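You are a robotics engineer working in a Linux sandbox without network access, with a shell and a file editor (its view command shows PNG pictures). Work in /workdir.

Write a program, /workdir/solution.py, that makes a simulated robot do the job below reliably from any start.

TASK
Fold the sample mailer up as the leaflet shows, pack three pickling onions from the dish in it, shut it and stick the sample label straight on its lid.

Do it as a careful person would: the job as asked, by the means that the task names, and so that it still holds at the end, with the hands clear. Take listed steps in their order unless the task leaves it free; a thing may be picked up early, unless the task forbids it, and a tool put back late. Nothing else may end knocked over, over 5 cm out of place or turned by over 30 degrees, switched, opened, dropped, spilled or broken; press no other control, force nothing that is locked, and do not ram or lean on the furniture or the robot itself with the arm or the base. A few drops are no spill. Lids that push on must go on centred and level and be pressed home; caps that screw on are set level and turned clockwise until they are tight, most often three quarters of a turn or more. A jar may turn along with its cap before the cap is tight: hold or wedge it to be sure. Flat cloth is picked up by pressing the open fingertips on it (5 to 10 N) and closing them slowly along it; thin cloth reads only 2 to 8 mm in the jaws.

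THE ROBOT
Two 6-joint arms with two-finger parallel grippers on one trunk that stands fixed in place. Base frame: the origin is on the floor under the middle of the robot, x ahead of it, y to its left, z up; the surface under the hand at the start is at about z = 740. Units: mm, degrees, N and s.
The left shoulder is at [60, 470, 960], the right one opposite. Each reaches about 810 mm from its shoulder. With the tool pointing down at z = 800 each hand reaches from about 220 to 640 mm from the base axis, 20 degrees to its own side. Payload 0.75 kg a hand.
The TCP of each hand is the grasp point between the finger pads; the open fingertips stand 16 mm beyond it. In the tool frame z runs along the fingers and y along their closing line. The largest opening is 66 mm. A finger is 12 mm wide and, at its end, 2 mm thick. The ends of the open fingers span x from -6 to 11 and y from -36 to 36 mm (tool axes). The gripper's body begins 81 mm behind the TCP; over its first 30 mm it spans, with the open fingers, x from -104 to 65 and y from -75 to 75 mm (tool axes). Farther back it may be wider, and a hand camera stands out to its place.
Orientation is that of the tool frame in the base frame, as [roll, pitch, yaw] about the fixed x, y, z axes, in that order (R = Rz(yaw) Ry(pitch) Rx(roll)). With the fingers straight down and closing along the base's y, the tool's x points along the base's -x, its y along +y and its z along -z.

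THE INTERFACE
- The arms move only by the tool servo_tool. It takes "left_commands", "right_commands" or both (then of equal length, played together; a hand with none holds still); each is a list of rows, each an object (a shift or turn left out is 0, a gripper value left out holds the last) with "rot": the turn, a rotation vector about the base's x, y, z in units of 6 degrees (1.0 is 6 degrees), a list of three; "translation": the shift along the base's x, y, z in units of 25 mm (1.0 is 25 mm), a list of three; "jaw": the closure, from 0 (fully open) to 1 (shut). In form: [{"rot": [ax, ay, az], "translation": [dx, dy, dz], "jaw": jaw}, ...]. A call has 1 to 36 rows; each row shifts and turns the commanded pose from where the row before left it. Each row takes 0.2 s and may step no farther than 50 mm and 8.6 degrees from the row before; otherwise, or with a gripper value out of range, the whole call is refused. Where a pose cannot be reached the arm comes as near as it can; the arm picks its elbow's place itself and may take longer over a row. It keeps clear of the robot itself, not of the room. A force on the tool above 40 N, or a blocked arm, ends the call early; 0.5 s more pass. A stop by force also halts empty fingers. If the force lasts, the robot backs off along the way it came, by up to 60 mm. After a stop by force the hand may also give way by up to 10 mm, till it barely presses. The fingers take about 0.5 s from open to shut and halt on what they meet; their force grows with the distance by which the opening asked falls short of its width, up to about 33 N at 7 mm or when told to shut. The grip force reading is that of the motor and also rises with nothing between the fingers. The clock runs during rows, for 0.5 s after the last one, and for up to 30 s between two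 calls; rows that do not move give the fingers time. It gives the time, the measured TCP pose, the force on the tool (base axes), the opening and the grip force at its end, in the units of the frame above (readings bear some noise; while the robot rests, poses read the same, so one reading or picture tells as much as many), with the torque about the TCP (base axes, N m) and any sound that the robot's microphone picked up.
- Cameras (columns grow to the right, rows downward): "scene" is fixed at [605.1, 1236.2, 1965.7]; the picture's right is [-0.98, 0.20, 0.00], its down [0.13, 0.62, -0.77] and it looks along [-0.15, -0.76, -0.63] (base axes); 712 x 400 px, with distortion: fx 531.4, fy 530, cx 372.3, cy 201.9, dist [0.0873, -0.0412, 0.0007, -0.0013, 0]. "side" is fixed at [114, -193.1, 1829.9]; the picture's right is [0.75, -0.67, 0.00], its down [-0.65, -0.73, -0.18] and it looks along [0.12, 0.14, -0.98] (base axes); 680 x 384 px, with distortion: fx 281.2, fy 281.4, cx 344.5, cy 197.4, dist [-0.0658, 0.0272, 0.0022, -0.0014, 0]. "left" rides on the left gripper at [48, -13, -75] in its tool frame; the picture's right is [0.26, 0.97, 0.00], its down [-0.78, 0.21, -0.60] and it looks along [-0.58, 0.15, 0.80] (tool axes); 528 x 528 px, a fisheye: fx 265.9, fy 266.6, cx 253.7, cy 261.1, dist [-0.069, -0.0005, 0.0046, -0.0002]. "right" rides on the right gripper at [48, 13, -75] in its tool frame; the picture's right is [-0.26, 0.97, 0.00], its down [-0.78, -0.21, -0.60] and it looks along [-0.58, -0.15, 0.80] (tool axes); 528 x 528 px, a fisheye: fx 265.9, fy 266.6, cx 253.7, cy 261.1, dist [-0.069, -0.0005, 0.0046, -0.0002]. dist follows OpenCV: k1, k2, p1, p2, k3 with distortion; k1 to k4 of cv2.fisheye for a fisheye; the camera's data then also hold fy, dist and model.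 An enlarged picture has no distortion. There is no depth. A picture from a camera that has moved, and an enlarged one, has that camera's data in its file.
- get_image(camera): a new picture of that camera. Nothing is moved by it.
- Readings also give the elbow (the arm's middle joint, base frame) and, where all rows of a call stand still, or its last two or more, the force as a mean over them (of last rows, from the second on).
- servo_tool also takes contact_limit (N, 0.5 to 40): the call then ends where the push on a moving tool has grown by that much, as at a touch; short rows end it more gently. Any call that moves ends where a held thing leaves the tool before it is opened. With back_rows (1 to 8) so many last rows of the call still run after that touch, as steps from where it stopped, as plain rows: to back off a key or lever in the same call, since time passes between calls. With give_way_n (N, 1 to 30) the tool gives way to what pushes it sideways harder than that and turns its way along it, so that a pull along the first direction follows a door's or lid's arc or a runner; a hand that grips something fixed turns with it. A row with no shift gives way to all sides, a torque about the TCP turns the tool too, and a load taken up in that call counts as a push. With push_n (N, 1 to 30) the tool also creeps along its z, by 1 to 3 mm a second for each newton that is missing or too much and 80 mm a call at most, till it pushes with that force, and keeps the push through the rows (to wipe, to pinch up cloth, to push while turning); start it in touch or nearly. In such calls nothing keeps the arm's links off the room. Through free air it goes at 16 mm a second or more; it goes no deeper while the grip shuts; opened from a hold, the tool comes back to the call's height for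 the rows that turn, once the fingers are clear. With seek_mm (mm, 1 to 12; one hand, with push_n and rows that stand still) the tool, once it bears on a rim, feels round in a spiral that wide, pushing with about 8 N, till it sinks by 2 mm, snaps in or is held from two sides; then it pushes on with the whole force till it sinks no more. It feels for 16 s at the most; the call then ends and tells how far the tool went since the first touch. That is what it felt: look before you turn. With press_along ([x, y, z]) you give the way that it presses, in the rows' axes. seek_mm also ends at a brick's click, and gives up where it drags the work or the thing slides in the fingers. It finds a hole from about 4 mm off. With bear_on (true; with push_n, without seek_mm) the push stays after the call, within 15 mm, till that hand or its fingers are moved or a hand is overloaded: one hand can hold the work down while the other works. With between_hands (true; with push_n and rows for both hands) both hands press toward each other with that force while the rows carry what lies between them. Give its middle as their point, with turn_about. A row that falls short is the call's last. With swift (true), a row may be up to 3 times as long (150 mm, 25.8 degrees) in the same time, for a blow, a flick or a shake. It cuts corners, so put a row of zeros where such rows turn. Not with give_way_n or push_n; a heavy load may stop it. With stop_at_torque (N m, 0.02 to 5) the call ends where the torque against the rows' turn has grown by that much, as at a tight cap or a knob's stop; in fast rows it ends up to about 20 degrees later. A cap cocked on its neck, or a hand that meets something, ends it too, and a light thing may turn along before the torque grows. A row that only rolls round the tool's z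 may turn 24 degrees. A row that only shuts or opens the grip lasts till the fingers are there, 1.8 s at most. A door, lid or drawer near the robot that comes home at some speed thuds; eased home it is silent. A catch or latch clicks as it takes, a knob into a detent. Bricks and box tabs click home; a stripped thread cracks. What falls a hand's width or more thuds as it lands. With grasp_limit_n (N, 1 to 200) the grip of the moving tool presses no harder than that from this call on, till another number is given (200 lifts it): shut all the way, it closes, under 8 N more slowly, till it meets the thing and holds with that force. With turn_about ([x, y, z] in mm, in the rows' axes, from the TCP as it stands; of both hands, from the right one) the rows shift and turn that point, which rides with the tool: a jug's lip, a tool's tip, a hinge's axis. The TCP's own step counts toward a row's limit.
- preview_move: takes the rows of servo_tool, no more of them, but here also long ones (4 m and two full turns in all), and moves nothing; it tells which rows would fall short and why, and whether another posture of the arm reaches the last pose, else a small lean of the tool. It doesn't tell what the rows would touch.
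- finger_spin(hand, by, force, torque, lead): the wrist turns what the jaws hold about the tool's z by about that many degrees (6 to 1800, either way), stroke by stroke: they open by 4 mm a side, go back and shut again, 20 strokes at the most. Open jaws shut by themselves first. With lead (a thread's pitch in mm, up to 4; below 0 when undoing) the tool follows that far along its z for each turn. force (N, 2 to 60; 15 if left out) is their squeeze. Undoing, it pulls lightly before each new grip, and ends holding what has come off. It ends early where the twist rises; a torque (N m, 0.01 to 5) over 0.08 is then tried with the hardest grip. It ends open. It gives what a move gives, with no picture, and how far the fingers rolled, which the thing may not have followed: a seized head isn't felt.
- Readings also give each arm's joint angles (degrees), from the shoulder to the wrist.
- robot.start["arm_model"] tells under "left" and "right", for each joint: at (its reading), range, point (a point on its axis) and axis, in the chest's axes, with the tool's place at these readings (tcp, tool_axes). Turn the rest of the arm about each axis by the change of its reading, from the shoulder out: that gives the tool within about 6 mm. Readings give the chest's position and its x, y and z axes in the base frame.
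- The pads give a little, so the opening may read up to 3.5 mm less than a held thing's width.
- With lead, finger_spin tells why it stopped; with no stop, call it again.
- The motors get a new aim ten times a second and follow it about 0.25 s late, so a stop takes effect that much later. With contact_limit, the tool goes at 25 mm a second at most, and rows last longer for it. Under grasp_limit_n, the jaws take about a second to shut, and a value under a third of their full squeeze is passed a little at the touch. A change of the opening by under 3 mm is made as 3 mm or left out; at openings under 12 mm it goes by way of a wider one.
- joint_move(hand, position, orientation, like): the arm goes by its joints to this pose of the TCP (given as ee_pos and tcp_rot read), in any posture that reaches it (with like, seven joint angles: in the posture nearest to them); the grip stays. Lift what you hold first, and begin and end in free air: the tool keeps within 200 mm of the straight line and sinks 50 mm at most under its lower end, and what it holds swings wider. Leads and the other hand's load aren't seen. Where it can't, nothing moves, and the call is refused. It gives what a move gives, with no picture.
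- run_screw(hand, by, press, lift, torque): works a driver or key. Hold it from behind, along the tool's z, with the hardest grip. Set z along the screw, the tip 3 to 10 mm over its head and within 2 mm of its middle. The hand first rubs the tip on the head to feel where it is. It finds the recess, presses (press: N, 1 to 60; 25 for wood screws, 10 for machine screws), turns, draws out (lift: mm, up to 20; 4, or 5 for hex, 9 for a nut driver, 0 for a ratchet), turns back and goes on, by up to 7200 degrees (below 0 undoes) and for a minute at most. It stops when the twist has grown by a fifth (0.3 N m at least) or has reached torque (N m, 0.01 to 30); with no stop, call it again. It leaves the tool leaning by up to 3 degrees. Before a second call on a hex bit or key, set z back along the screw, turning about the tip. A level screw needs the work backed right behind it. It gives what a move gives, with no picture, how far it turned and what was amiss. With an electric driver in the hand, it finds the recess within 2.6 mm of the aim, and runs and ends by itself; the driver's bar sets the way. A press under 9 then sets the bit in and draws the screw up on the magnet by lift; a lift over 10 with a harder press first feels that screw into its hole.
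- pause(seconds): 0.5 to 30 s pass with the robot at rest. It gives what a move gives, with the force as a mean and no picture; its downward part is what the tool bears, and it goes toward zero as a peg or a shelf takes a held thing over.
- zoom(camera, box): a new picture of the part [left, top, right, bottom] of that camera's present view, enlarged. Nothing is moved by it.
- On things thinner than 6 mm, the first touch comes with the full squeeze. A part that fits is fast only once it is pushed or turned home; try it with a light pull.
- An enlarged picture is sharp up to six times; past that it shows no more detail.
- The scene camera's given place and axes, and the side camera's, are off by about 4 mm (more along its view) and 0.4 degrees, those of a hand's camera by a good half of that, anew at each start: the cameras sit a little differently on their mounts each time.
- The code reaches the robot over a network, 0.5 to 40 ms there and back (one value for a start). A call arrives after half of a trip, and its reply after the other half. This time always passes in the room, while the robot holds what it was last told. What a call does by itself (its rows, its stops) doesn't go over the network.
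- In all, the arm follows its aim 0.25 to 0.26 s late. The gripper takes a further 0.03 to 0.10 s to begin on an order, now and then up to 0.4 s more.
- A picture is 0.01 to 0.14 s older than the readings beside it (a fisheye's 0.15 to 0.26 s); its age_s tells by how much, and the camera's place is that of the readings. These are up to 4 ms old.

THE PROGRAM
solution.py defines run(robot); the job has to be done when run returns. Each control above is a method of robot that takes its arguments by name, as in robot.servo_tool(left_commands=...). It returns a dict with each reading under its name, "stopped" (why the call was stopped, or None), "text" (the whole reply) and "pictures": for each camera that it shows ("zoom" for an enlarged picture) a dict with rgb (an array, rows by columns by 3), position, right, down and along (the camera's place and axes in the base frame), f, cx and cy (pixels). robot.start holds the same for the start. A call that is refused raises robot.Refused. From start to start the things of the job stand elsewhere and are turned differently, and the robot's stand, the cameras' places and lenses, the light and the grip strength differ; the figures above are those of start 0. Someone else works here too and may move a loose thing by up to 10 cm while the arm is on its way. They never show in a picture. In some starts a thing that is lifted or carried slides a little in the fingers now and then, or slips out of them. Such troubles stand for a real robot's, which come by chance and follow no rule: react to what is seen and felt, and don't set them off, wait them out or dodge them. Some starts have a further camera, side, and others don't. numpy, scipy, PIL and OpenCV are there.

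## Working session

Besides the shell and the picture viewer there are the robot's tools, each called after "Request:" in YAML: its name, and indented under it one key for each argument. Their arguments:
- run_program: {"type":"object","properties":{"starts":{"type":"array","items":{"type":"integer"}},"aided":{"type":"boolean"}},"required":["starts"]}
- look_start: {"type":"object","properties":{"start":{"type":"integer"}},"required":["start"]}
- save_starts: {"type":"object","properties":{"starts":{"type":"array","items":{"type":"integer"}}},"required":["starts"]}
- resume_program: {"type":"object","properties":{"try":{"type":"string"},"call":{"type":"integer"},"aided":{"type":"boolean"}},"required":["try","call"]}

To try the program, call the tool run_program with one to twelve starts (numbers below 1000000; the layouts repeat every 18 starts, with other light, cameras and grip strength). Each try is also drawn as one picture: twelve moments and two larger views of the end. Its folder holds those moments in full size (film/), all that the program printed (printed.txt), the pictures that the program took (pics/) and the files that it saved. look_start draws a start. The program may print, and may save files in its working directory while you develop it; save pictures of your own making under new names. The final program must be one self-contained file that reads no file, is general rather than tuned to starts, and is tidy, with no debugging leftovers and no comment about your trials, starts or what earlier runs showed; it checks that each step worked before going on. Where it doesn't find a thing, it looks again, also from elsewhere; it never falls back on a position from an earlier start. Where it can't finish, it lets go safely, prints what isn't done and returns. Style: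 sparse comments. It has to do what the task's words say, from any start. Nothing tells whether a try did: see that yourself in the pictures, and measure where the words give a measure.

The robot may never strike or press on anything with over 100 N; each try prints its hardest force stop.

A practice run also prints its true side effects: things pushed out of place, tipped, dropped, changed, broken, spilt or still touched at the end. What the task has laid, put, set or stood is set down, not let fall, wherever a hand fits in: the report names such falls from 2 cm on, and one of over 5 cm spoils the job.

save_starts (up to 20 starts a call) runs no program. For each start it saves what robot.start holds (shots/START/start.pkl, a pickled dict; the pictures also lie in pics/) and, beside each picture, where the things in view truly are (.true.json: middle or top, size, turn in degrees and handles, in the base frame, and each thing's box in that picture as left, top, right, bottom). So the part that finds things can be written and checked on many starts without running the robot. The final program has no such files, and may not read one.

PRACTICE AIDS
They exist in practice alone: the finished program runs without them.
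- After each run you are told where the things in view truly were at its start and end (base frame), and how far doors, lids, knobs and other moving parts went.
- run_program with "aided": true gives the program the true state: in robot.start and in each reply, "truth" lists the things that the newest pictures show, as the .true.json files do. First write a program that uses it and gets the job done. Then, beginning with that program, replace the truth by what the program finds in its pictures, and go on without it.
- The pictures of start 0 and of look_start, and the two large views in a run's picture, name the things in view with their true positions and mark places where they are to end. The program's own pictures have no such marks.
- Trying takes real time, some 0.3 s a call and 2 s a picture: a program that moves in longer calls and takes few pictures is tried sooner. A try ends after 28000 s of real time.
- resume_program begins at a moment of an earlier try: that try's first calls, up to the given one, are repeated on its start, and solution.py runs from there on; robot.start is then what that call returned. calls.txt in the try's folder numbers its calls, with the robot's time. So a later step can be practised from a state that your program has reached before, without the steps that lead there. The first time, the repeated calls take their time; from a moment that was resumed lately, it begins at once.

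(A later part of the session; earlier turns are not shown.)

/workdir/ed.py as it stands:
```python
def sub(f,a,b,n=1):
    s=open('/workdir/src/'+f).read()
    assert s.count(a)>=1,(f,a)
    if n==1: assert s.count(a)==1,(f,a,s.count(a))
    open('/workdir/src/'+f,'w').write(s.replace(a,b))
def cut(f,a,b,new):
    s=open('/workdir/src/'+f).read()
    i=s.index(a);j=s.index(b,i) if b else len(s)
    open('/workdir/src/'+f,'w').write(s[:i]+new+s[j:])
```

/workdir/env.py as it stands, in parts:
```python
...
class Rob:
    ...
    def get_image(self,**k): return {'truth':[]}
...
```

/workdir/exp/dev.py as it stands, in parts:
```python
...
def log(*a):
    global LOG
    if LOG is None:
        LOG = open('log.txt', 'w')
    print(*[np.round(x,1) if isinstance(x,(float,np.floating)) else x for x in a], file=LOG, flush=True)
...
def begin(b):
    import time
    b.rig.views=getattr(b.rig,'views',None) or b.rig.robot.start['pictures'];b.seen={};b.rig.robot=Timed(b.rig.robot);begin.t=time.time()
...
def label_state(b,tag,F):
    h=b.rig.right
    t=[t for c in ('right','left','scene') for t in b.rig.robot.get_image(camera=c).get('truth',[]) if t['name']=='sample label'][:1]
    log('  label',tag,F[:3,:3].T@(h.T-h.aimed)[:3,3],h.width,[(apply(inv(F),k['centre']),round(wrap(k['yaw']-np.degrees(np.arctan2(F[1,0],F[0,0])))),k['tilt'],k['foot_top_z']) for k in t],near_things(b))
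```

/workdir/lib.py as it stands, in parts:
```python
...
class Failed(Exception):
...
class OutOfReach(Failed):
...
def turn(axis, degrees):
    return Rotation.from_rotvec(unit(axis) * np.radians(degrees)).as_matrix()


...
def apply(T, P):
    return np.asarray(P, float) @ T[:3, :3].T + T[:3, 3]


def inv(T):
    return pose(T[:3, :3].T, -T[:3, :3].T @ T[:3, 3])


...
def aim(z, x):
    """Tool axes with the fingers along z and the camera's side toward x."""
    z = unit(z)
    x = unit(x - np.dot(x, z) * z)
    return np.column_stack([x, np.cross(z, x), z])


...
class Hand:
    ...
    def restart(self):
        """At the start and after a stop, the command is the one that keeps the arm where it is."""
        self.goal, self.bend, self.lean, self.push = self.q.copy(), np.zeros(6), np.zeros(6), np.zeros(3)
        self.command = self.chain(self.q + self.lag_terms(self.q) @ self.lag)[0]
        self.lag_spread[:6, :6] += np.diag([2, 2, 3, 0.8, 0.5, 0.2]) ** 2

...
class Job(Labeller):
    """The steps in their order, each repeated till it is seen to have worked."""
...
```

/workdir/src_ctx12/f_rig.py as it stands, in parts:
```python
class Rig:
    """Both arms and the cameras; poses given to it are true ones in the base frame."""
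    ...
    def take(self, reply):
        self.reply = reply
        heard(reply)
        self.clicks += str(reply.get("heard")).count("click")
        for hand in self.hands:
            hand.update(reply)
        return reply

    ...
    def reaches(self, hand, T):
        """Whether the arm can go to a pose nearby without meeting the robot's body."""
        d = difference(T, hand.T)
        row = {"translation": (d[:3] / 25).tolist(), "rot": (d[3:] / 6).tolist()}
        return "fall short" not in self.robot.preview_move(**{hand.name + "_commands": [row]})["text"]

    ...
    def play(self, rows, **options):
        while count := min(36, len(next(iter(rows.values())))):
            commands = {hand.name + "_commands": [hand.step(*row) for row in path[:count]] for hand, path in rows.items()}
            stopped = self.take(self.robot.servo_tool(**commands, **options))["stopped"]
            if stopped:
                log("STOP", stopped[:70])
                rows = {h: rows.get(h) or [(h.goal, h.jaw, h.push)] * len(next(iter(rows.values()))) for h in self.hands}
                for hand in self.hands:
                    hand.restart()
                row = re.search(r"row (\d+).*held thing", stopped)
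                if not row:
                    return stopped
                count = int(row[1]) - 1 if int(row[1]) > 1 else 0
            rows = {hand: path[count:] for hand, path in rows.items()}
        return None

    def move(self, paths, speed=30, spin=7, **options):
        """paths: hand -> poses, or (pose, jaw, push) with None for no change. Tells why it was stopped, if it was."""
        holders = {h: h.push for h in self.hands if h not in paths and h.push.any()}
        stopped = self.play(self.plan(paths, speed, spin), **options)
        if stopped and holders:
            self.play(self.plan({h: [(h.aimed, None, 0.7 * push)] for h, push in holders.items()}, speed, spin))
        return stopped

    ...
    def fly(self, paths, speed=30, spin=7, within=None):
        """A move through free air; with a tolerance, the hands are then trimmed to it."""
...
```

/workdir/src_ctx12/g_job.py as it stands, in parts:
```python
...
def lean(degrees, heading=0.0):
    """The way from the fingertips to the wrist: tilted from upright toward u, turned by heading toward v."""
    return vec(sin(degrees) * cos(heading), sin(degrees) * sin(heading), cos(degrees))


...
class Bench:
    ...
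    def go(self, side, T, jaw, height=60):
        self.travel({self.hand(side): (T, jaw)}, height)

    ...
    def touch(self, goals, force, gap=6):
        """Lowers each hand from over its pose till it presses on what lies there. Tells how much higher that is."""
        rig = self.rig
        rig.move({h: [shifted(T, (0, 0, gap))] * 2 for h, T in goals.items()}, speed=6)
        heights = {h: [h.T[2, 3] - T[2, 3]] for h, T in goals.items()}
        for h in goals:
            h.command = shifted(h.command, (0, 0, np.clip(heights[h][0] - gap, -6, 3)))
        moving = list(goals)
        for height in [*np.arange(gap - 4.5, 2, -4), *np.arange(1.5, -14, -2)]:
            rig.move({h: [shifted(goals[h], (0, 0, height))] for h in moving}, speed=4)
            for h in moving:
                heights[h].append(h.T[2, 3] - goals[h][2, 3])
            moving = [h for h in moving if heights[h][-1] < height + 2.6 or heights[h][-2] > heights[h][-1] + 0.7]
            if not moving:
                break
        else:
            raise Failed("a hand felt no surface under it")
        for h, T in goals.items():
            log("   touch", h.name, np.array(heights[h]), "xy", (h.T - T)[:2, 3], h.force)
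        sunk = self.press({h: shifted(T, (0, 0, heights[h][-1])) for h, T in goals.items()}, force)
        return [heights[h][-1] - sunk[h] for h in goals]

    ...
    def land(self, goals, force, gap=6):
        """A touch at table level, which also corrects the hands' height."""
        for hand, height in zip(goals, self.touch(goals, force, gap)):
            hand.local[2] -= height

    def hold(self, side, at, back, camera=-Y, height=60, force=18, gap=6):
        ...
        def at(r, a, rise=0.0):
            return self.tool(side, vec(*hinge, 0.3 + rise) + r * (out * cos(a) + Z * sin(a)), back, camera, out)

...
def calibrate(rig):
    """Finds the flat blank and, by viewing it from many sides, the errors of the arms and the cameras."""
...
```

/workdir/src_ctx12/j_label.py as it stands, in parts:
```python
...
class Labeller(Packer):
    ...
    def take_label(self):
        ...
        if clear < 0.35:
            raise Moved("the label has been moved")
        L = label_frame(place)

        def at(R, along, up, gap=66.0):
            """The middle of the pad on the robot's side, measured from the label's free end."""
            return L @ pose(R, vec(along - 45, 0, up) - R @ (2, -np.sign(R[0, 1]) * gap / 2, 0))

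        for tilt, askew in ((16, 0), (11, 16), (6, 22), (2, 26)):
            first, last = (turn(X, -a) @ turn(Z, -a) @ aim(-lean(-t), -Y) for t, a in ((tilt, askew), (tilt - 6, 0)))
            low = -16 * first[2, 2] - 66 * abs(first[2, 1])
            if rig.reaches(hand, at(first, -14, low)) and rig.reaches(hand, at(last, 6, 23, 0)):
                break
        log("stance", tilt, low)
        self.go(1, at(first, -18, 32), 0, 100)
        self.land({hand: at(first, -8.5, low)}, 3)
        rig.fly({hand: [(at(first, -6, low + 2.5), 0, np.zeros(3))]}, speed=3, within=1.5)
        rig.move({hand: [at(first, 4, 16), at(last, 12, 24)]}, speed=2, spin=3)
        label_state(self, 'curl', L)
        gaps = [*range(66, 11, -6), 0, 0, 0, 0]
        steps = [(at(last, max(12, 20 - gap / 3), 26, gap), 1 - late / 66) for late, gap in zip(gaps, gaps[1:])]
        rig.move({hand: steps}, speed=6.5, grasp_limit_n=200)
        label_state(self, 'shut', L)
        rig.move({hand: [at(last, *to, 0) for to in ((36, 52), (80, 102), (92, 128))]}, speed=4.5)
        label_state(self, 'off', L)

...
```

```bash
cd /workdir; cat src/b_cam.py src/c_model.py src/d_things.py
```

```text
class View:
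    """A picture with its camera."""

    def __init__(self, picture):
        self.rgb = picture["rgb"]
        axes = np.column_stack([picture["right"], picture["down"], picture["along"]])
        self.T = pose(Rotation.from_matrix(axes).as_matrix(), picture["position"])
        self.f = vec(picture["f"], picture.get("fy", picture["f"]))
        self.c = vec(picture["cx"], picture["cy"])
        self.k = picture.get("dist")
        self.fisheye = picture.get("model") == "fisheye"

    def project(self, P, T=None):
        q = apply(inv(self.T if T is None else T), P)
        x, y, z = q[..., 0], q[..., 1], q[..., 2]
        k = self.k
        if self.fisheye:
            r = np.hypot(x, y) + 1e-9
            t = np.minimum(np.arctan2(r, z), 1.6)
            s = t * t
            g = t * (1 + s * (k[0] + s * (k[1] + s * (k[2] + s * k[3])))) / r
            u, v = x * g, y * g
        else:
            z = np.maximum(z, 1e-3)
            u, v = np.clip(x / z, -1.8, 1.8), np.clip(y / z, -1.8, 1.8)
            if k is not None:
                s = u * u + v * v
                g = 1 + np.minimum(s, 2) * (k[0] + np.minimum(s, 2) * k[1])
                u, v = (u * g + 2 * k[2] * u * v + k[3] * (s + 2 * u * u),
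                        v * g + k[2] * (s + 2 * v * v) + 2 * k[3] * u * v)
        return np.stack([u, v], -1) * self.f + self.c

    def rays(self, pixels, T=None):
        q = (np.asarray(pixels, float).reshape(-1, 2) - self.c) / self.f
        if self.fisheye:
            k, d = self.k, np.linalg.norm(q, axis=1) + 1e-9
            t = d.copy()
            for _ in range(12):
                s = t * t
                t = d / (1 + s * (k[0] + s * (k[1] + s * (k[2] + s * k[3]))))
            r = np.column_stack([q * (np.sin(t) / d)[:, None], np.cos(t)])
        else:
            if self.k is not None:
                q = cv2.undistortPoints(q[:, None], np.eye(3), np.array(self.k, float))[:, 0]
            r = np.column_stack([q, np.ones(len(q))])
            r /= np.linalg.norm(r, axis=1)[:, None]
        return r @ (self.T if T is None else T)[:3, :3].T

    def on_level(self, pixels, z):
        r, o = self.rays(pixels), self.T[:3, 3]
        return o + r * ((z - o[2]) / r[:, 2])[:, None]

    def inside(self, uv, margin=3):
        h, w = self.rgb.shape[:2]
        ok = (uv[..., 0] > margin) & (uv[..., 0] < w - 1 - margin)
        ok &= (uv[..., 1] > margin) & (uv[..., 1] < h - 1 - margin)
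        if self.fisheye:
            ok &= np.linalg.norm((uv - self.c) / self.f, axis=-1) < 0.98
        return ok


def sample(image, uv):
    uv = np.asarray(uv, np.float32)
    flat = uv.reshape(-1, uv.shape[-2], 2)
    out = cv2.remap(image, flat[..., 0], flat[..., 1], cv2.INTER_LINEAR)
    return out.reshape(uv.shape[:-1] + image.shape[2:])


CARD = 3.0


def blank_panels():
    """Panels of the flat blank: parent, a point on the crease, the way out, outline."""
    def both(half):
        return half + [(-u, v) for u, v in half[::-1]]

    notch = [(10 * cos(a), -121.4 + 10 * sin(a)) for a in (0, 30, 60, 89)]
    panels = {
        "base": (None, (0, 0), (0, 1), both([(98.3, -56.5), (98.3, 56.5)])),
        "front": ("base", (0, -56.5), (0, -1), both(notch[::-1] + [(95, -121.4), (95, -56.5)])),
        "back": ("base", (0, 56.5), (0, 1), both([(95, 56.5), (95, 121.4)])),
        "lid": ("back", (0, 121.4), (0, 1), both([(87.3, 121.4), (87.3, 231.2)])),
        "tuck": ("lid", (0, 231.2), (0, 1), both(
            [(82.3, 231.2), (82.3, 268), (80.3, 277), (76, 283), (70, 287.5), (62, 289.3)])),
    }
    ear = [(95, 58.8), (143.5, 58.8), (147, 62), (147, 103), (123.5, 117.6), (95, 119)]
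    wing = [(87.3, 123), (101.7, 126.7), (113.3, 133.7), (123.3, 143), (135, 156.3),
            (142.5, 170), (142.5, 203.5), (87.3, 223.3)]
    for s, side in ((1, "R"), (-1, "L")):
        for name, parent, u, outline in (
                ("outer", "base", 98.3, [(98.3, -57.7), (163.2, -57.7), (163.2, 57.7), (98.3, 57.7)]),
                ("top", "outer" + side, 163.2, [(163.2, -54), (170.1, -53.6), (170.1, 53.6), (163.2, 54)]),
                ("inner", "top" + side, 170.1, [(170.1, -53.6), (234.3, -50.7), (234.3, 50.7), (170.1, 53.6)]),
                ("backear", "back", 95, ear),
                ("frontear", "front", 95, [(a, -b) for a, b in ear[::-1]]),
                ("wing", "lid", 87.3, wing)):
            panels[name + side] = (parent, (s * u, 0), (s, 0), [(s * a, b) for a, b in outline[::s]])
    return panels


PANELS = blank_panels()
CREASES = list(PANELS)[1:]


def hinge(at, out, angle):
    c, s, d, p = cos(angle), sin(angle), vec(*out, 0), vec(*at, 0)
    R = np.eye(3) + (c - 1) * (np.outer(d, d) + np.outer(Z, Z)) + s * (np.outer(Z, d) - np.outer(d, Z))
    return pose(R, p - R @ p)


def panel_frames(angles):
    """Where each panel lies in the mailer's frame (u right, v back, w up). "tilt" lifts all before the back wall."""
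    tilt = angles.get("tilt", 0)
    frames = {"base": pose(p=(0, 0, CARD / 2)) @ hinge((0, 56.5), (0, -1), tilt)}
    for name in CREASES:
        parent, at, out, _ = PANELS[name]
        frames[name] = frames[parent] @ hinge(at, out, angles.get(name, 0) + tilt * (name == "back"))
    return frames


def in_outline(name, q, margin=0.0):
    mask = OUTLINE_DEPTH[name]
    i = np.clip(np.rint(q[..., 1] + 130).astype(int), 0, mask.shape[0] - 1)
    j = np.clip(np.rint(q[..., 0] + 245).astype(int), 0, mask.shape[1] - 1)
    return mask[i, j] > margin


def outline_depth(outline):
    mask = np.zeros((430, 490), np.uint8)
    cv2.fillPoly(mask, [np.rint((np.array(outline) + (245, 130)) * 16).astype(np.int32)], 1, shift=4)
    return (ndimage.distance_transform_edt(mask) - ndimage.distance_transform_edt(1 - mask)).astype(np.float32)


OUTLINE_DEPTH = {name: outline_depth(p[3]) for name, p in PANELS.items()}


def edge_points(step=5.0):
    """Points along the panels' borders: panel, place, outward normal, and the panel beyond, if any."""
    rows = []
    for k, (name, (parent, _, _, outline)) in enumerate(PANELS.items()):
        outline = np.array(outline, float)
        joined = [n for n, p in PANELS.items() if p[0] == name or n == parent]
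        for a, b in zip(outline, np.roll(outline, -1, 0)):
            length = np.linalg.norm(b - a)
            if length < 4.5:
                continue
            n = vec(b[1] - a[1], a[0] - b[0]) / length
            count = max(1, int(length / step))
            for t in (np.arange(count) + 0.5) / count:
                p = a + t * (b - a)
                beyond = [list(PANELS).index(m) for m in joined if in_outline(m, p + 2 * n)]
                rows.append((k, *p, 0, *n, 0, beyond[0] if beyond else -1))
    rows = np.array(rows)
    return rows[:, 0].astype(int), rows[:, 1:4], rows[:, 4:7], rows[:, 7].astype(int)


EDGE_PANEL, EDGE_AT, EDGE_OUT, EDGE_BEYOND = edge_points()



def level_grid(low, high, z, step):
    grid = np.mgrid[low[0]:high[0]:step, low[1]:high[1]:step].transpose(1, 2, 0)
    return np.dstack([grid, np.full(grid.shape[:2], z)])


def onion_colour(shot, mailer):
    """Where a picture is yellower than the mailer's card."""
    uv = shot.project(mailer.points())[None]
    hues = sample(shot.hue, uv)[shot.inside(uv) & (sample(shot.card, uv) > 0.5)]
    hue = np.median(hues) if len(hues) > 40 else 0.55
    return shot.card * np.clip((shot.hue - hue - 0.04) / 0.06, 0, 1) * np.clip((shot.light - 0.2) / 0.15, 0, 1)


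def find_onions(shots, mailer):
    """The middles of the onions in view, the surest first."""
    grid = level_grid((130, -440), (660, 600), TABLE + 23, 2.0)
    onion, table = np.zeros((2, *grid.shape[:2]))
    for shot in shots:
        uv = shot.project(grid)
        weight = shot.inside(uv) * (1 if shot.fisheye else 0.4)
        onion += weight * sample(onion_colour(shot, mailer), uv)
        table += weight * sample(shot.clear, uv)
    mask = onion / (onion + 2 * table + 0.1)
    r = 2 * np.hypot(*np.mgrid[-20:21, -20:21])
    disc, ring = r < 19, (r > 28) & (r < 40)
    score, found = cv2.filter2D(mask, -1, disc / disc.sum() - ring / ring.sum()), []
    while score.max() > 0.3:
        middle = grid[np.unravel_index(score.argmax(), score.shape)]
        score[np.linalg.norm(grid - middle, axis=2) < 34] = 0
        for _ in range(3):
            near = mask * (np.linalg.norm(grid - middle, axis=2) < 23)
            middle = np.tensordot(near, grid) / near.sum()
        found.append(middle)
    return found


FEEDER_TOP = TABLE + 75


def label_frame(place, z=FEEDER_TOP):
    """x runs along the label from its free end, y across it; the origin is its middle."""
    return pose(turn(Z, place[2]), (*place[:2], z))


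def spot_labels(shot):
    """The likeliest places of a white label on its dark feeder: x, y and heading."""
    grid = level_grid((120, -600), (560, -180), FEEDER_TOP, 3.0)
    cells = np.mgrid[-110:111:3, -110:111:3, 0:1].reshape(3, -1).T
    uv, headings, scores = shot.project(grid), range(-60, 61, 6), []
    light, shown = sample(shot.light, uv), shot.inside(uv)
    shade = np.where(shown, np.clip(light / np.percentile(light[shown], 85), 0.4, 0.8) * 5 - 3, 0)
    for heading in headings:
        a, b, _ = (cells @ turn(Z, heading)).T.reshape(3, 74, 74)
        white = (np.abs(a) < 42) & (np.abs(b) < 27)
        dark = (a > -15) & (a < 90) & (np.abs(b) < 55) & ((a > 48) | (np.abs(b) > 33))
        scores.append(np.minimum(cv2.filter2D(shade, -1, white / white.sum()), cv2.filter2D(shade, -1, -1.0 * dark / dark.sum())))
    scores, places = np.array(scores), []
    for _ in range(4):
        k, i, j = np.unravel_index(scores.argmax(), scores.shape)
        places.append(vec(*grid[i, j, :2], headings[k]))
        scores[:, np.linalg.norm(grid - grid[i, j], axis=2) < 30] = -1
    return places


def fit_label(shots, place, z=FEEDER_TOP, reach=12):
    """The place near this one at which the label's outline parts white from darker ground, and how clearly it does."""
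    along, across = np.arange(-42, 43, 3.0), np.arange(-27, 28, 3.0)
    rim = np.array([(a, 30 * s, 0, 0, s, 0) for a in along for s in (1, -1)] + [(45 * s, b, 0, s, 0, 0) for b in across for s in (1, -1)])
    for step, width in ((reach / 4, 3.0), (1.0, 1.5), (0.3, 1.0)):
        offsets = np.mgrid[-4:5, -4:5, -4:5].reshape(3, -1).T * (step, step, min(step, 2.0))
        frames = np.array([label_frame(place + d, z) for d in offsets])
        inner, outer = (np.einsum("kij,nj->kni", frames[:, :3, :3], rim[:, :3] + k * rim[:, 3:]) + frames[:, None, :3, 3]
                        for k in (-width, width))
        score = 0
        for shot in shots:
            a, b, blue = shot.project(inner), shot.project(outer), shot.colour[..., 2]
            score = score + np.mean(np.clip(sample(blue, a) - sample(blue, b), -0.1, 0.4) * shot.inside(b), 1)
        place = place + offsets[score.argmax()]
    return place, score.max() / 0.4
```

```bash
cd /workdir; for s in 112 118 119 121 123 128 129 132 133 138; do echo "-- $s"; grep -B1 -A1 "^STOP" runs/133_start$s/log.txt | grep -v "^--" | cut -c1-90 | paste - - - | sed 's/stopped in //; s/the held thing left the tool; the comma[n]*/HELD/; s/the force on the tool passed its limit/FORCE/' | cut -c1-230; done
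```

```text
-- 112
KEYS {'row 6 (left hand)': 'HELDded pose is	STOP stopped in row 6 (left hand): the held thing left the tool; the comman	pinch 21 o89 t76 i96 f88 b87 at [384, -64, -91] r:cam-lid 11 hands 34
KEYS {'stops so far': '1, the hardest at 42 N', 'row 2 (right hand)': 'the forc	STOP stopped in row 2 (right hand): FORCE 	eased 14 o90 t81 i99 f87 b88 at [384, -63, -91] r:cam-lid 10 hands 31
-- 118
KEYS {'row 6 (left hand)': 'HELDded pose is	STOP stopped in row 6 (left hand): the held thing left the tool; the comman	pinch 20 o89 t81 i87 f86 b87 at [380, 32, -92] hands 31
KEYS {'row 6 (right hand)': 'HELDded pose i	STOP stopped in row 6 (right hand): the held thing left the tool; the comma	pinch 21 o89 t82 i85 f88 b88 at [387, 61, -89] 
-- 119
KEYS {'row 6 (left hand)': 'HELDded pose is	STOP stopped in row 6 (left hand): the held thing left the tool; the comman	pinch 21 o89 t77 i94 f86 b87 at [385, -54, -91] r:cam-lid 10 hands 32
-- 121
KEYS {'row 4 (right hand)': 'HELDded pose i	STOP stopped in row 4 (right hand): the held thing left the tool; the comma	arc 60 [ 0.3 -0.1  0.3] l64 t105 b91 f89 w92 w103 at [405, -34, -89] 
-- 123
KEYS {'row 6 (left hand)': 'HELDded pose is	STOP stopped in row 6 (left hand): the held thing left the tool; the comman	pinch 22 o89 t80 i88 f88 b89 at [376, -3, -90] r:cam-wingR 7 hands 30
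KEYS {'row 2 (right hand)': 'HELDded pose i	STOP stopped in row 2 (right hand): the held thing left the tool; the comma	arc 60 [-2.2 -1.9  0.6] l64 t105 b91 f89 w91 w103 at [402, -22, -87] 
-- 128
KEYS {'row 4 (right hand)': 'FORCE at 40 N (th	STOP stopped in row 4 (right hand): the force on the tool passed its limit 	    seat err [-10.2   2.2  -1.5] w 37.4 g 3.0 [386, -64, 741, -91, 0] 
KEYS {'row 2 (right hand)': 'FORCE at 40 N (th	STOP stopped in row 2 (right hand): the force on the tool passed its limit 	eased 20 o90 t82 i98 f88 b88 at [387, 24, -89] 
KEYS {'row 3 (right hand)': 'HELDded pose i	STOP stopped in row 3 (right hand): the held thing left the tool; the comma	arc 54 [-2.5 -2.5 -0.1] l59 t109 b91 f90 w94 w103 at [395, -30, -88] 
-- 129
KEYS {'row 6 (left hand)': 'HELDded pose is	STOP stopped in row 6 (left hand): the held thing left the tool; the comman	pinch 20 o89 t80 i88 f88 b88 at [382, -25, -89] r:cam-lid 9 hands 31
-- 132
KEYS {'row 3 (right hand)': 'HELDded pose i	STOP stopped in row 3 (right hand): the held thing left the tool; the comma	arc 60 [-1.4 -1.7 -0.5] l63 t106 b91 f90 w91 w103 at [398, -27, -87] 
-- 133
KEYS {'row 20 (left hand)': 'FORCE at 40 N (th	STOP stopped in row 20 (left hand): the force on the tool passed its limit 	   touch bear 150 145.0 26.2
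KEYS {'row 6 (left hand)': 'HELDded pose is	STOP stopped in row 6 (left hand): the held thing left the tool; the comman	pinch 20 o89 t82 i86 f90 b88 at [379, -53, -90] r:cam-lid 10 hands 31
KEYS {'row 6 (right hand)': 'HELDded pose i	STOP stopped in row 6 (right hand): the held thing left the tool; the comma	pinch 20 o89 t81 i88 f90 b88 at [380, 38, -89] 
-- 138
KEYS {'row 3 (right hand)': 'HELDded pose i	STOP stopped in row 3 (right hand): the held thing left the tool; the comma	arc 60 [-2.2 -1.3 -0.7] l64 t105 b91 f89 w91 w103 at [403, -26, -87] 
```

```bash
cd /workdir; for s in 129 132; do echo "-- $s"; awk '/place_label/{f=1} f' runs/133_start$s/log.txt | grep -v "^saved\|touch press\|^bring" | cut -c1-170 | head -32; done; echo; awk '/lower_lid/{f=1} /place_label/{f=0} f' runs/133_start138/log.txt | cut -c1-150
```

```text
-- 129
== 14 place_label
label [ 288. -422.    8.] 0.8
label [ 287.5 -421.7    8.3] 0.8
stance 16 -2.8
   touch right [ 6.8  2.3  0.  -0.6 -1.3 -1.4] xy [3.  0.3] [-16.3  -2.1  35.5]
  label curl [-0.7  0.7 -0.6] 65.5 [(array([ 8.8,  1.4, 14. ]), -90, 17, [815.0, 842.0])] 
  label shut [ 0.6  0.1 -0.6] 0.0 [(array([20.8,  0.7,  0. ]), -90, 0, [815.0, 815.0])] 
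  label off [ 1.   0.8 -0.7] 0.0 [(array([20.8,  0.7,  0. ]), -90, 0, [815.0, 815.0])] 
look54 lay_label [390 -30 -89] err [-2.7 -2.9 -0.5] sup 524 wingR=90/103
  label lay [ 0.7 -1.3 -1.9] 0.0 [(array([385.8, -92.2,  75. ]), 7, 0, [815.0, 815.0])] 
   touch left [7.5 2.7 2.6] xy [ 1.3 -1.1] [-6.6  6.4  6.2]
  label pulled [ 0.1 -0.9 -0.7] 20.2 [(array([385.8, -92.2,  75. ]), 7, 0, [815.0, 815.0])] 
look55 place_label [390 -30 -88] err [-3.  -2.8 -0.5] sup 755 wingR=90/103
on lid [36.  -7.1  0.3] 0.1
look56 attempt [391 -30 -88] err [-2.4 -3.1 -0.5] sup 755 wingR=90/103
== 15 place_label
label [ 306.3 -420.3    7.7] 0.9
label [ 306.  -420.3    7.9] 0.9
stance 16 -2.8
   touch right [6.2 1.8 0.6 0.4] xy [ 2.5 -0.6] [-10.7  -1.3  24.7]
  label curl [-0.3  1.  -0.6] 66.0 [(array([ 7.4,  2.3, 11. ]), -90, 0, [815.0, 838.0])] 
  label shut [3.2 1.1 1.9] 0.0 [(array([12.5,  2.6, 15. ]), -90, 0, [815.0, 845.0])] 
  label off [0.8 0.8 0.4] 0.0 [(array([55.9,  2.6, 86. ]), -90, 81, [856.0, 946.0])] 
look57 lay_label [390 -30 -89] err [-2.8 -3.  -0.5] sup 504 wingR=90/103
  label lay [0.5 2.7 0.4] 0.0 [(array([17.2,  8.3, 78. ]), 1, 4, [806.0, 830.0])] 
   touch left [9.4 3.1 3.1] xy [ 2.3 -1.7] [-4.5  5.2  7.3]
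  label pulled [-1.2  0.5  0.1] 19.9 [(array([17. ,  2.3, 66. ]), 1, 2, [805.0, 808.0])] 
look58 place_label [389 -30 -88] err [-2.9 -2.1 -0.4] sup 775 wingR=90/103
on lid [19.8  2.2  0.3] 1.0
look59 attempt [389 -30 -88] err [-2.5 -2.5 -0.4] sup 756 wingR=90/103
== 16 press_label
look60 confirm [389 -30 -88] err [-2.6 -2.4 -0.5] sup 315 wingR=90/103
-- 132
== 15 place_label
look62 confirm [394 -25 -88] err [1.7 3.5 0. ] sup 209 wingR=90/103
   touch right [ 4.7  2.6  1.2 -1.1 -1.4] xy [0.3 0.7] [-0.6 -1.   5.2]
   touch left [ 6.5  1.4 -0.2 -1.8 -2.2 -2.5] xy [-1.  -0.4] [-1.6  3.   9. ]
look63 bring [377 -34 -91] err [2.5 5.  0.2] sup 501 wingR=90/103
label [ 311.7 -412.     1. ] 0.8
label [ 313.8 -412.3    1.2] 0.7
stance 16 -2.8
   touch right [5.4 2.9 2.7] xy [ 0.8 -0.4] [-5.  -0.2 16.5]
  label curl [-3.4  1.1 -1.3] 66.1 [(array([ 0.1, -4.7, 11. ]), -90, 0, [815.0, 838.0])] 
  label shut [-1.2  0.4  0.4] 0.0 [(array([15.1, -6. ,  1. ]), -90, 2, [815.0, 817.0])] 
  label off [-1.4  0.9  1.7] 0.0 [(array([15.1, -6. ,  1. ]), -90, 2, [815.0, 817.0])] 
look64 lay_label [376 -35 -91] err [2.2 4.  0.2] sup 269 wingR=90/103
  label lay [-0.7  0.5  0.6] 0.0 [(array([383.6, -42.1,  76. ]), 2, 2, [815.0, 817.0])] 
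   touch left [6.3 4.7 4.7] xy [-1.1 -1.4] [-5.1  4.7  5.9]
  label pulled [0.5 0.2 0.2] 20.0 [(array([383.6, -42.1,  76. ]), 2, 2, [815.0, 817.0])] 
look65 place_label [376 -33 -91] err [1.9 5.7 0.3] sup 496 wingR=90/103
on lid [36.4 -9.1  0.8] 0.1
look66 attempt [376 -34 -91] err [2.3 5.1 0.2] sup 524 wingR=90/103
== 16 place_label
label [ 332.3 -413.     1. ] 0.9
label [ 332.9 -413.3    1.3] 0.8
stance 16 -2.8
   touch right [ 3.4  3.3  1.1  0.2 -0.2] xy [0.5 0.5] [-8.   1.3 17.8]
  label curl [-4.3  0.1 -1. ] 66.1 [(array([-0. , -4.7, 11. ]), -90, 0, [815.0, 836.0])] 
  label shut [2.3 0.3 1.8] 0.0 [(array([ 7. , -3.9, 15. ]), -89, 0, [815.0, 845.0])] 
  label off [-1.   0.7  0.2] 0.0 [(array([50. , -4.8, 86. ]), -90, 81, [856.0, 945.0])] 
look67 lay_label [376 -35 -91] err [1.9 3.9 0.2] sup 250 wingR=90/103
  label lay [-0.2  0.9  1.2] 0.0 [(array([21.8,  4.4, 81. ]), 0, 3, [808.0, 834.0])] 
   touch left [8.4 6.3 6.4] xy [ 2.5 -0.5] [-6.1  7.3  9.9]
  label pulled [ 0.9 -1.   0.3] 20.0 [(array([21.9, -2.6, 67. ]), 0, 2, [805.0, 808.0])] 
look68 place_label [373 -35 -90] err [ 2.1  5.2 -0.5] sup 542 wingR=90/103

== 14 lower_lid
saved s14 t 1143.0
bring shut [380. -34. -90.] [ 8. 10.  4.]
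look55 confirm [385 -31 -88] err [-1.2 -2.8 -0.4] sup 730
down l-1 t110 b90 f90 w91 w104 at [386, -28, -88] 
arc 0 [-1.4 -0.6  1.8] l-0 t115 b90 f90 w91 w104 at [387, -28, -88] 
arc 15 [-1.3  1.7  4.6] l11 t115 b91 f90 w91 w104 at [387, -28, -88] 
arc 30 [-1.1  3.   9.3] l23 t115 b91 f90 w91 w103 at [387, -28, -88] 
arc 45 [-4.2 -0.2  9.7] l40 t115 b91 f90 w91 w103 at [390, -25, -88] 
arc 54 [-4.2 -1.8  1.5] l57 t112 b91 f90 w91 w103 at [398, -25, -87] 
KEYS {'stopped in row 3 (right hand)': 'the held thing left the tool; the commanded pose is now the measured one'}
STOP stopped in row 3 (right hand): the held thing left the tool; the comma
arc 60 [-2.2 -1.3 -0.7] l64 t105 b91 f89 w91 w103 at [403, -26, -87] 
arc 66 [0.  0.4 0.8] l68 t104 b91 f89 w91 w103 at [403, -26, -87] 
arc 68 [0.8 3.  1.8] l69 t104 b91 f89 w91 w103 at [401, -27, -87] 
arc 72 [1.1 3.  2.1] l72 t103 b91 f89 w91 w103 at [397, -29, -88] 
arc 82 [ 0.8  3.1 -1.2] l83 t96 b91 f89 w91 w103 at [395, -29, -88] 
arc 91 [ 1.4  3.5 -0.2] l91 t88 b91 f89 w91 w103 at [395, -29, -88] 
arc 95 [-0.1  4.6  5.3] l92 t88 b91 f89 w91 w103 at [396, -27, -88] 
look56 attempt [394 -33 -88] err [-1.  -4.8  0.1] sup 746 lid=81/nan~0 wingL=96/91
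== 15 lower_lid
saved s15 t 1185.3
bring shut [380. -34. -90.] [ 8. 10.  4.]
look57 confirm [394 -31 -88] err [-1.1 -3.5 -0. ] sup 442 wingL=96/91
   touch right [ 5.6  2.5  0.4 -0.9 -1.5] xy [ 0.8 -0.7] [ 0.  -2.2  9.1]
   touch left [ 4.5  1.9 -0.3 -1.5 -2.3 -2.6] xy [ 0.3 -0.5] [ 1.9  1.1 10. ]
   touch press 9 [(array([-0.7, -0.8, 14.2]), np.float64(0.3)), (array([-2.8,  1.8, 13.6]), np.float64(-0.0))]
look58 bring [376 -34 -90] err [-0.5 -2.5  0.3] sup 667 wingL=96/91
bring shut [380. -34. -90.] [ 8. 10.  4.]
look59 confirm [376 -33 -90] err [-1.1 -2.5  0.2] sup 538 lid=86/91 wingL=97/91
down l91 t88 b91 f89 w91 w103 at [377, -31, -90] 
arc 82 [ 0.4 -1.2 -1.7] l91 t88 b91 f89 w91 w103 at [377, -31, -90] 
arc 91 [-0.4 -0.5  1.4] l91 t88 b91 f89 w91 w103 at [377, -31, -90] 
arc 95 [-2.3  1.1  6.8] l92 t88 b91 f89 w91 w103 at [378, -29, -90] 
look60 attempt [376 -33 -90] err [-0.7 -2.2  0.2] sup 759 lid=88/nan~1 wingL=97/91
```

```bash
cd /workdir; grep -h "label shut\|label curl\|label off" runs/133_*/log.txt runs/13[012]_*/log.txt | sed 's/array//; s/  */ /g' | cut -c1-100 | paste - - - | sed 's/label //g' | cut -c1-260
```

```text
 curl [-0.4 -1.2 -0.4] 66.0 [(([10.2, 2.9, 12. ]), -90, 0, [815.0, 840.0])] 	 shut [0.9 1. 1.1] 0.0 [(([12.3, 3.7, 18. ]), -89, 10, [815.0, 851.0])] 	 off [1.1 1. 0.7] 0.0 [(([58.7, 4.6, 93. ]), -89, 81, [863.0, 952.0])] 
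 curl [-1.2 -1.3 -0.7] 65.8 [(([ 9.1, -1.7, 12. ]), -89, 0, [815.0, 839.0])] 	 shut [3.6 0.1 1.6] 0.0 [(([15.1, -1.4, 15. ]), -90, 0, [815.0, 845.0])] 	 off [ 0. -0.5 -0.3] 0.0 [(([59.2, -3.3, 86. ]), -90, 81, [857.0, 946.0])] 
 curl [ 0.4 0.3 -0.1] 66.0 [(([ 6.3, -3.6, 12. ]), -90, 0, [815.0, 840.0])] 	 shut [2.3 1.1 1.4] 0.0 [(([ 9.1, -2.7, 16. ]), -90, 5, [815.0, 848.0])] 	 off [ 1.3 0.8 -0.1] 0.0 [(([52.7, -4.6, 88. ]), -90, 85, [859.0, 948.0])] 
 curl [ 0.1 -0.5 1.6] 66.0 [(([-0.6, 0.6, 0. ]), -91, 0, [814.0, 816.0])] 	 shut [-3.3 -0.4 -1.5] 0.0 [(([-0.6, 0.6, 0. ]), -91, 0, [814.0, 816.0])] 	 off [-0.6 -0.5 1.7] 0.0 [(([-0.6, 0.6, 0. ]), -91, 0, [814.0, 816.0])] 
 curl [ 0.7 -1. 2.8] 66.0 [(([-0.4, 0.7, 0. ]), -90, 0, [814.0, 816.0])] 	 shut [-0.9 -1.4 -1.9] 0.0 [(([-0.4, 0.7, 0. ]), -90, 0, [814.0, 816.0])] 	 off [ 0.7 -0.8 1.9] 0.0 [(([-0.4, 0.7, 0. ]), -90, 0, [814.0, 816.0])] 
 curl [-0.1 -0. 0.5] 65.9 [(([-1.4, 0.9, 0. ]), -90, 0, [814.0, 816.0])] 	 shut [-0.7 -1.1 -0.9] 0.0 [(([-1.4, 0.9, 0. ]), -90, 0, [814.0, 816.0])] 	 off [ 0.6 -0. 1.2] 0.0 [(([-1.4, 0.9, 0. ]), -90, 0, [814.0, 816.0])] 
 curl [ 0.6 0.2 -1.4] 65.8 [(([10.2, 1.9, 12. ]), -90, 0, [815.0, 839.0])] 	 shut [ 2. -1.7 0.6] 0.2 [(([14. , 0.3, 15. ]), -90, 0, [815.0, 845.0])] 	 off [-0.1 -0.2 -0.8] 0.2 [(([58.6, 2.7, 86. ]), -90, 82, [856.0, 946.0])] 
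 curl [-1.1 0.2 -0.5] 65.9 [(([ 8.2, 5.6, 12. ]), -90, 0, [815.0, 839.0])] 	 shut [1.6 0.7 1.2] 0.0 [(([12.3, 5.8, 16. ]), -90, 4, [815.0, 847.0])] 	 off [0.3 0.8 0.3] 0.0 [(([57.9, 7.1, 89. ]), -90, 81, [859.0, 948.0])] 
 curl [-0.7 0.7 -0.6] 65.5 [(([ 8.8, 1.4, 14. ]), -90, 17, [815.0, 842.0])] 	 shut [ 0.6 0.1 -0.6] 0.0 [(([20.8, 0.7, 0. ]), -90, 0, [815.0, 815.0])] 	 off [ 1. 0.8 -0.7] 0.0 [(([20.8, 0.7, 0. ]), -90, 0, [815.0, 815.0])] 
 curl [-0.3 1. -0.6] 66.0 [(([ 7.4, 2.3, 11. ]), -90, 0, [815.0, 838.0])] 	 shut [3.2 1.1 1.9] 0.0 [(([12.5, 2.6, 15. ]), -90, 0, [815.0, 845.0])] 	 off [0.8 0.8 0.4] 0.0 [(([55.9, 2.6, 86. ]), -90, 81, [856.0, 946.0])] 
 curl [-3.4 1.1 -1.3] 66.1 [(([ 0.1, -4.7, 11. ]), -90, 0, [815.0, 838.0])] 	 shut [-1.2 0.4 0.4] 0.0 [(([15.1, -6. , 1. ]), -90, 2, [815.0, 817.0])] 	 off [-1.4 0.9 1.7] 0.0 [(([15.1, -6. , 1. ]), -90, 2, [815.0, 817.0])] 
 curl [-4.3 0.1 -1. ] 66.1 [(([-0. , -4.7, 11. ]), -90, 0, [815.0, 836.0])] 	 shut [2.3 0.3 1.8] 0.0 [(([ 7. , -3.9, 15. ]), -89, 0, [815.0, 845.0])] 	 off [-1. 0.7 0.2] 0.0 [(([50. , -4.8, 86. ]), -90, 81, [856.0, 945.0])] 
 curl [-0.8 -0.2 -1.1] 65.9 [(([ 1.3, 0.9, 12. ]), -90, 0, [815.0, 839.0])] 	 shut [2.2 1. 1. ] 0.1 [(([ 5.8, 1.3, 15. ]), -90, 0, [815.0, 845.0])] 	 off [-0.2 -0.3 -1.5] 0.1 [(([49.6, -1.6, 85. ]), -90, 82, [855.0, 945.0])] 
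 curl [-1. -0. -0.9] 66.0 [(([ 5.3, 2.1, 12. ]), -90, 0, [815.0, 839.0])] 	 shut [1.7 0.6 2.1] 0.0 [(([10.4, 2.7, 15. ]), -90, 0, [815.0, 845.0])] 	 off [-1. -0.5 0.2] 0.0 [(([53.7, 2.1, 86. ]), -91, 81, [856.0, 945.0])] 
 curl [-0.5 -0.1 0. ] 66.0 [(([-0.1, 4.3, 12. ]), -90, 0, [815.0, 838.0])] 	 shut [ 7.9 -0.6 6.6] 1.6 [(([ 3., 4., 14.]), -90, 0, [815.0, 844.0])] 	 shut [ 8.4 -0.7 6.9] 1.6 [(([ 4.3, 4.5, 14. ]), -90, 0, [815.0, 844.0])] 
 off [-0.7 -0.1 0.6] 0.3 [(([48.6, 5.4, 84. ]), -90, 81, [855.0, 943.0])] 	 curl [-2.4 -0.5 -0.6] 66.1 [(([ 7.4, -4.5, 11. ]), -90, 0, [815.0, 838.0])] 	 shut [ 2.7 -1.3 1.8] 0.3 [(([ 7.4, -4.5, 19. ]), -90, 16, [815.0, 853.0])] 
 off [-0.8 -0.6 0.2] 0.3 [(([56.1, -3.8, 90. ]), -89, 81, [861.0, 950.0])] 	 curl [-0.8 -0.9 0.1] 66.0 [(([ 4.6, 0.2, 12. ]), -90, 0, [815.0, 839.0])] 	 shut [-1.3 1.3 1.1] 0.0 [(([-3.6, 2.7, 18. ]), -91, 12, [815.0, 851.0])] 
 off [-0.7 -0.7 -0.8] 0.0 [(([43.6, 0.9, 88. ]), -91, 93, [858.0, 948.0])] 	 curl [-0.9 -0.4 0.5] 66.0 [(([-0.4, 4.4, 12. ]), -90, 0, [815.0, 839.0])] 	 shut [ 5.5 -0.2 3.5] 0.6 [(([ 5. , 4.1, 15. ]), -90, 0, [815.0, 845.0])] 
 off [ 0.1 -0.7 -0.1] 0.3 [(([50.1, 4.4, 80. ]), -90, 81, [851.0, 939.0])] 	 curl [-3. -0.8 0.2] 66.0 [(([-1.8, 4.9, 12. ]), -90, 0, [815.0, 838.0])] 	 shut [ 5.7 -0.1 4.1] 0.6 [(([ 4.5, 4.2, 15. ]), -90, 0, [815.0, 845.0])] 
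 off [-0.1 -0.1 0.8] 0.3 [(([48.8, 5.1, 80. ]), -90, 81, [851.0, 939.0])] 		
```

```bash
cd /workdir; python3 - <<'E'
from ed import *
cut('j_label.py','        for tilt, askew in ((16, 0)','        label_state(self, \'shut\', L)','''        for tilt, askew in ((16, 0), (11, 16), (6, 22), (2, 26), (-3, 31), (-8, 36)):
            first, last = (turn(X, -a) @ turn(Z, -a) @ aim(-lean(-t), -Y) for t, a in ((tilt, askew), (max(0, tilt - 8), 0)))
            low = -16 * first[2, 2] - 66 * abs(first[2, 1])
            if rig.reaches(hand, at(first, -15, low)) and rig.reaches(hand, at(last, 13, 21, 0)):
                break
        log("stance", tilt, low)
        self.go(1, at(first, -12, 32), 0, 100)
        self.land({hand: at(first, -8.5, low)}, 3)
        rig.fly({hand: [(at(first, -6, low + 2.5), 0, np.zeros(3))]}, speed=3, within=1.5)
        rig.move({hand: [at(first, 4, 16), at(last, 12, 21.5), at(last, 19, 21.5)]}, speed=2, spin=3)
        label_state(self, 'curl', L)
        gaps = [*range(66, 11, -6), 0, 0, 0, 0]
        steps = [(at(last, max(19, 24 - gap / 4), 21.5, gap), 1 - late / 66) for late, gap in zip(gaps, gaps[1:])]
        rig.move({hand: steps}, speed=6.5, grasp_limit_n=200)
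''')
sub('j_label.py','((36, 52), (80, 102), (92, 128))','((40, 48), (80, 98), (92, 124))')
sub('g_job.py','''        """A touch at table level, which also corrects the hands' height."""
        for hand, height in zip(goals, self.touch(goals, force, gap)):
            hand.local[2] -= height
''','''        """A touch at a known level, which also corrects the hands' height, unless they have met something else."""
        for hand, height in zip(goals, self.touch(goals, force, gap)):
            if abs(hand.local[2] - height) < 7:
                hand.local[2] -= height
''')
sub('g_job.py','''        else:
            raise Failed("a hand felt no surface under it")''','''        else:
            for h in moving:
                h.local[2] = 0
            raise Failed("a hand felt no surface under it")''')
sub('f_rig.py','''            stopped = self.take(self.robot.servo_tool(**commands, **options))["stopped"]
''','''            stopped = self.take(self.robot.servo_tool(**commands, **options))["stopped"]
            if short := [hand for hand in rows if f"{hand.name} hand out of reach" in self.reply["text"]]:
                for hand in rows:
                    hand.restart()
                raise OutOfReach(f"the {short[0].name} hand fell short")
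''')
E
cat > exp/e42.py <<'E'
def run(robot):
    rig=Rig(robot);job=Job(rig,None);begin(job)
    job.mailer=calibrate(rig);hand=rig.right
    job.take_label()
    t=[t for t in rig.robot.get_image(camera='right')['truth'] if t['name']=='sample label']
    log('in hand',[apply(inv(hand.T),k['centre']) for k in t],t)
    rig.robot.get_image(camera='scene')
E
./mk.sh exp/dev.py exp/e42.py
```

```text
(no output)
```

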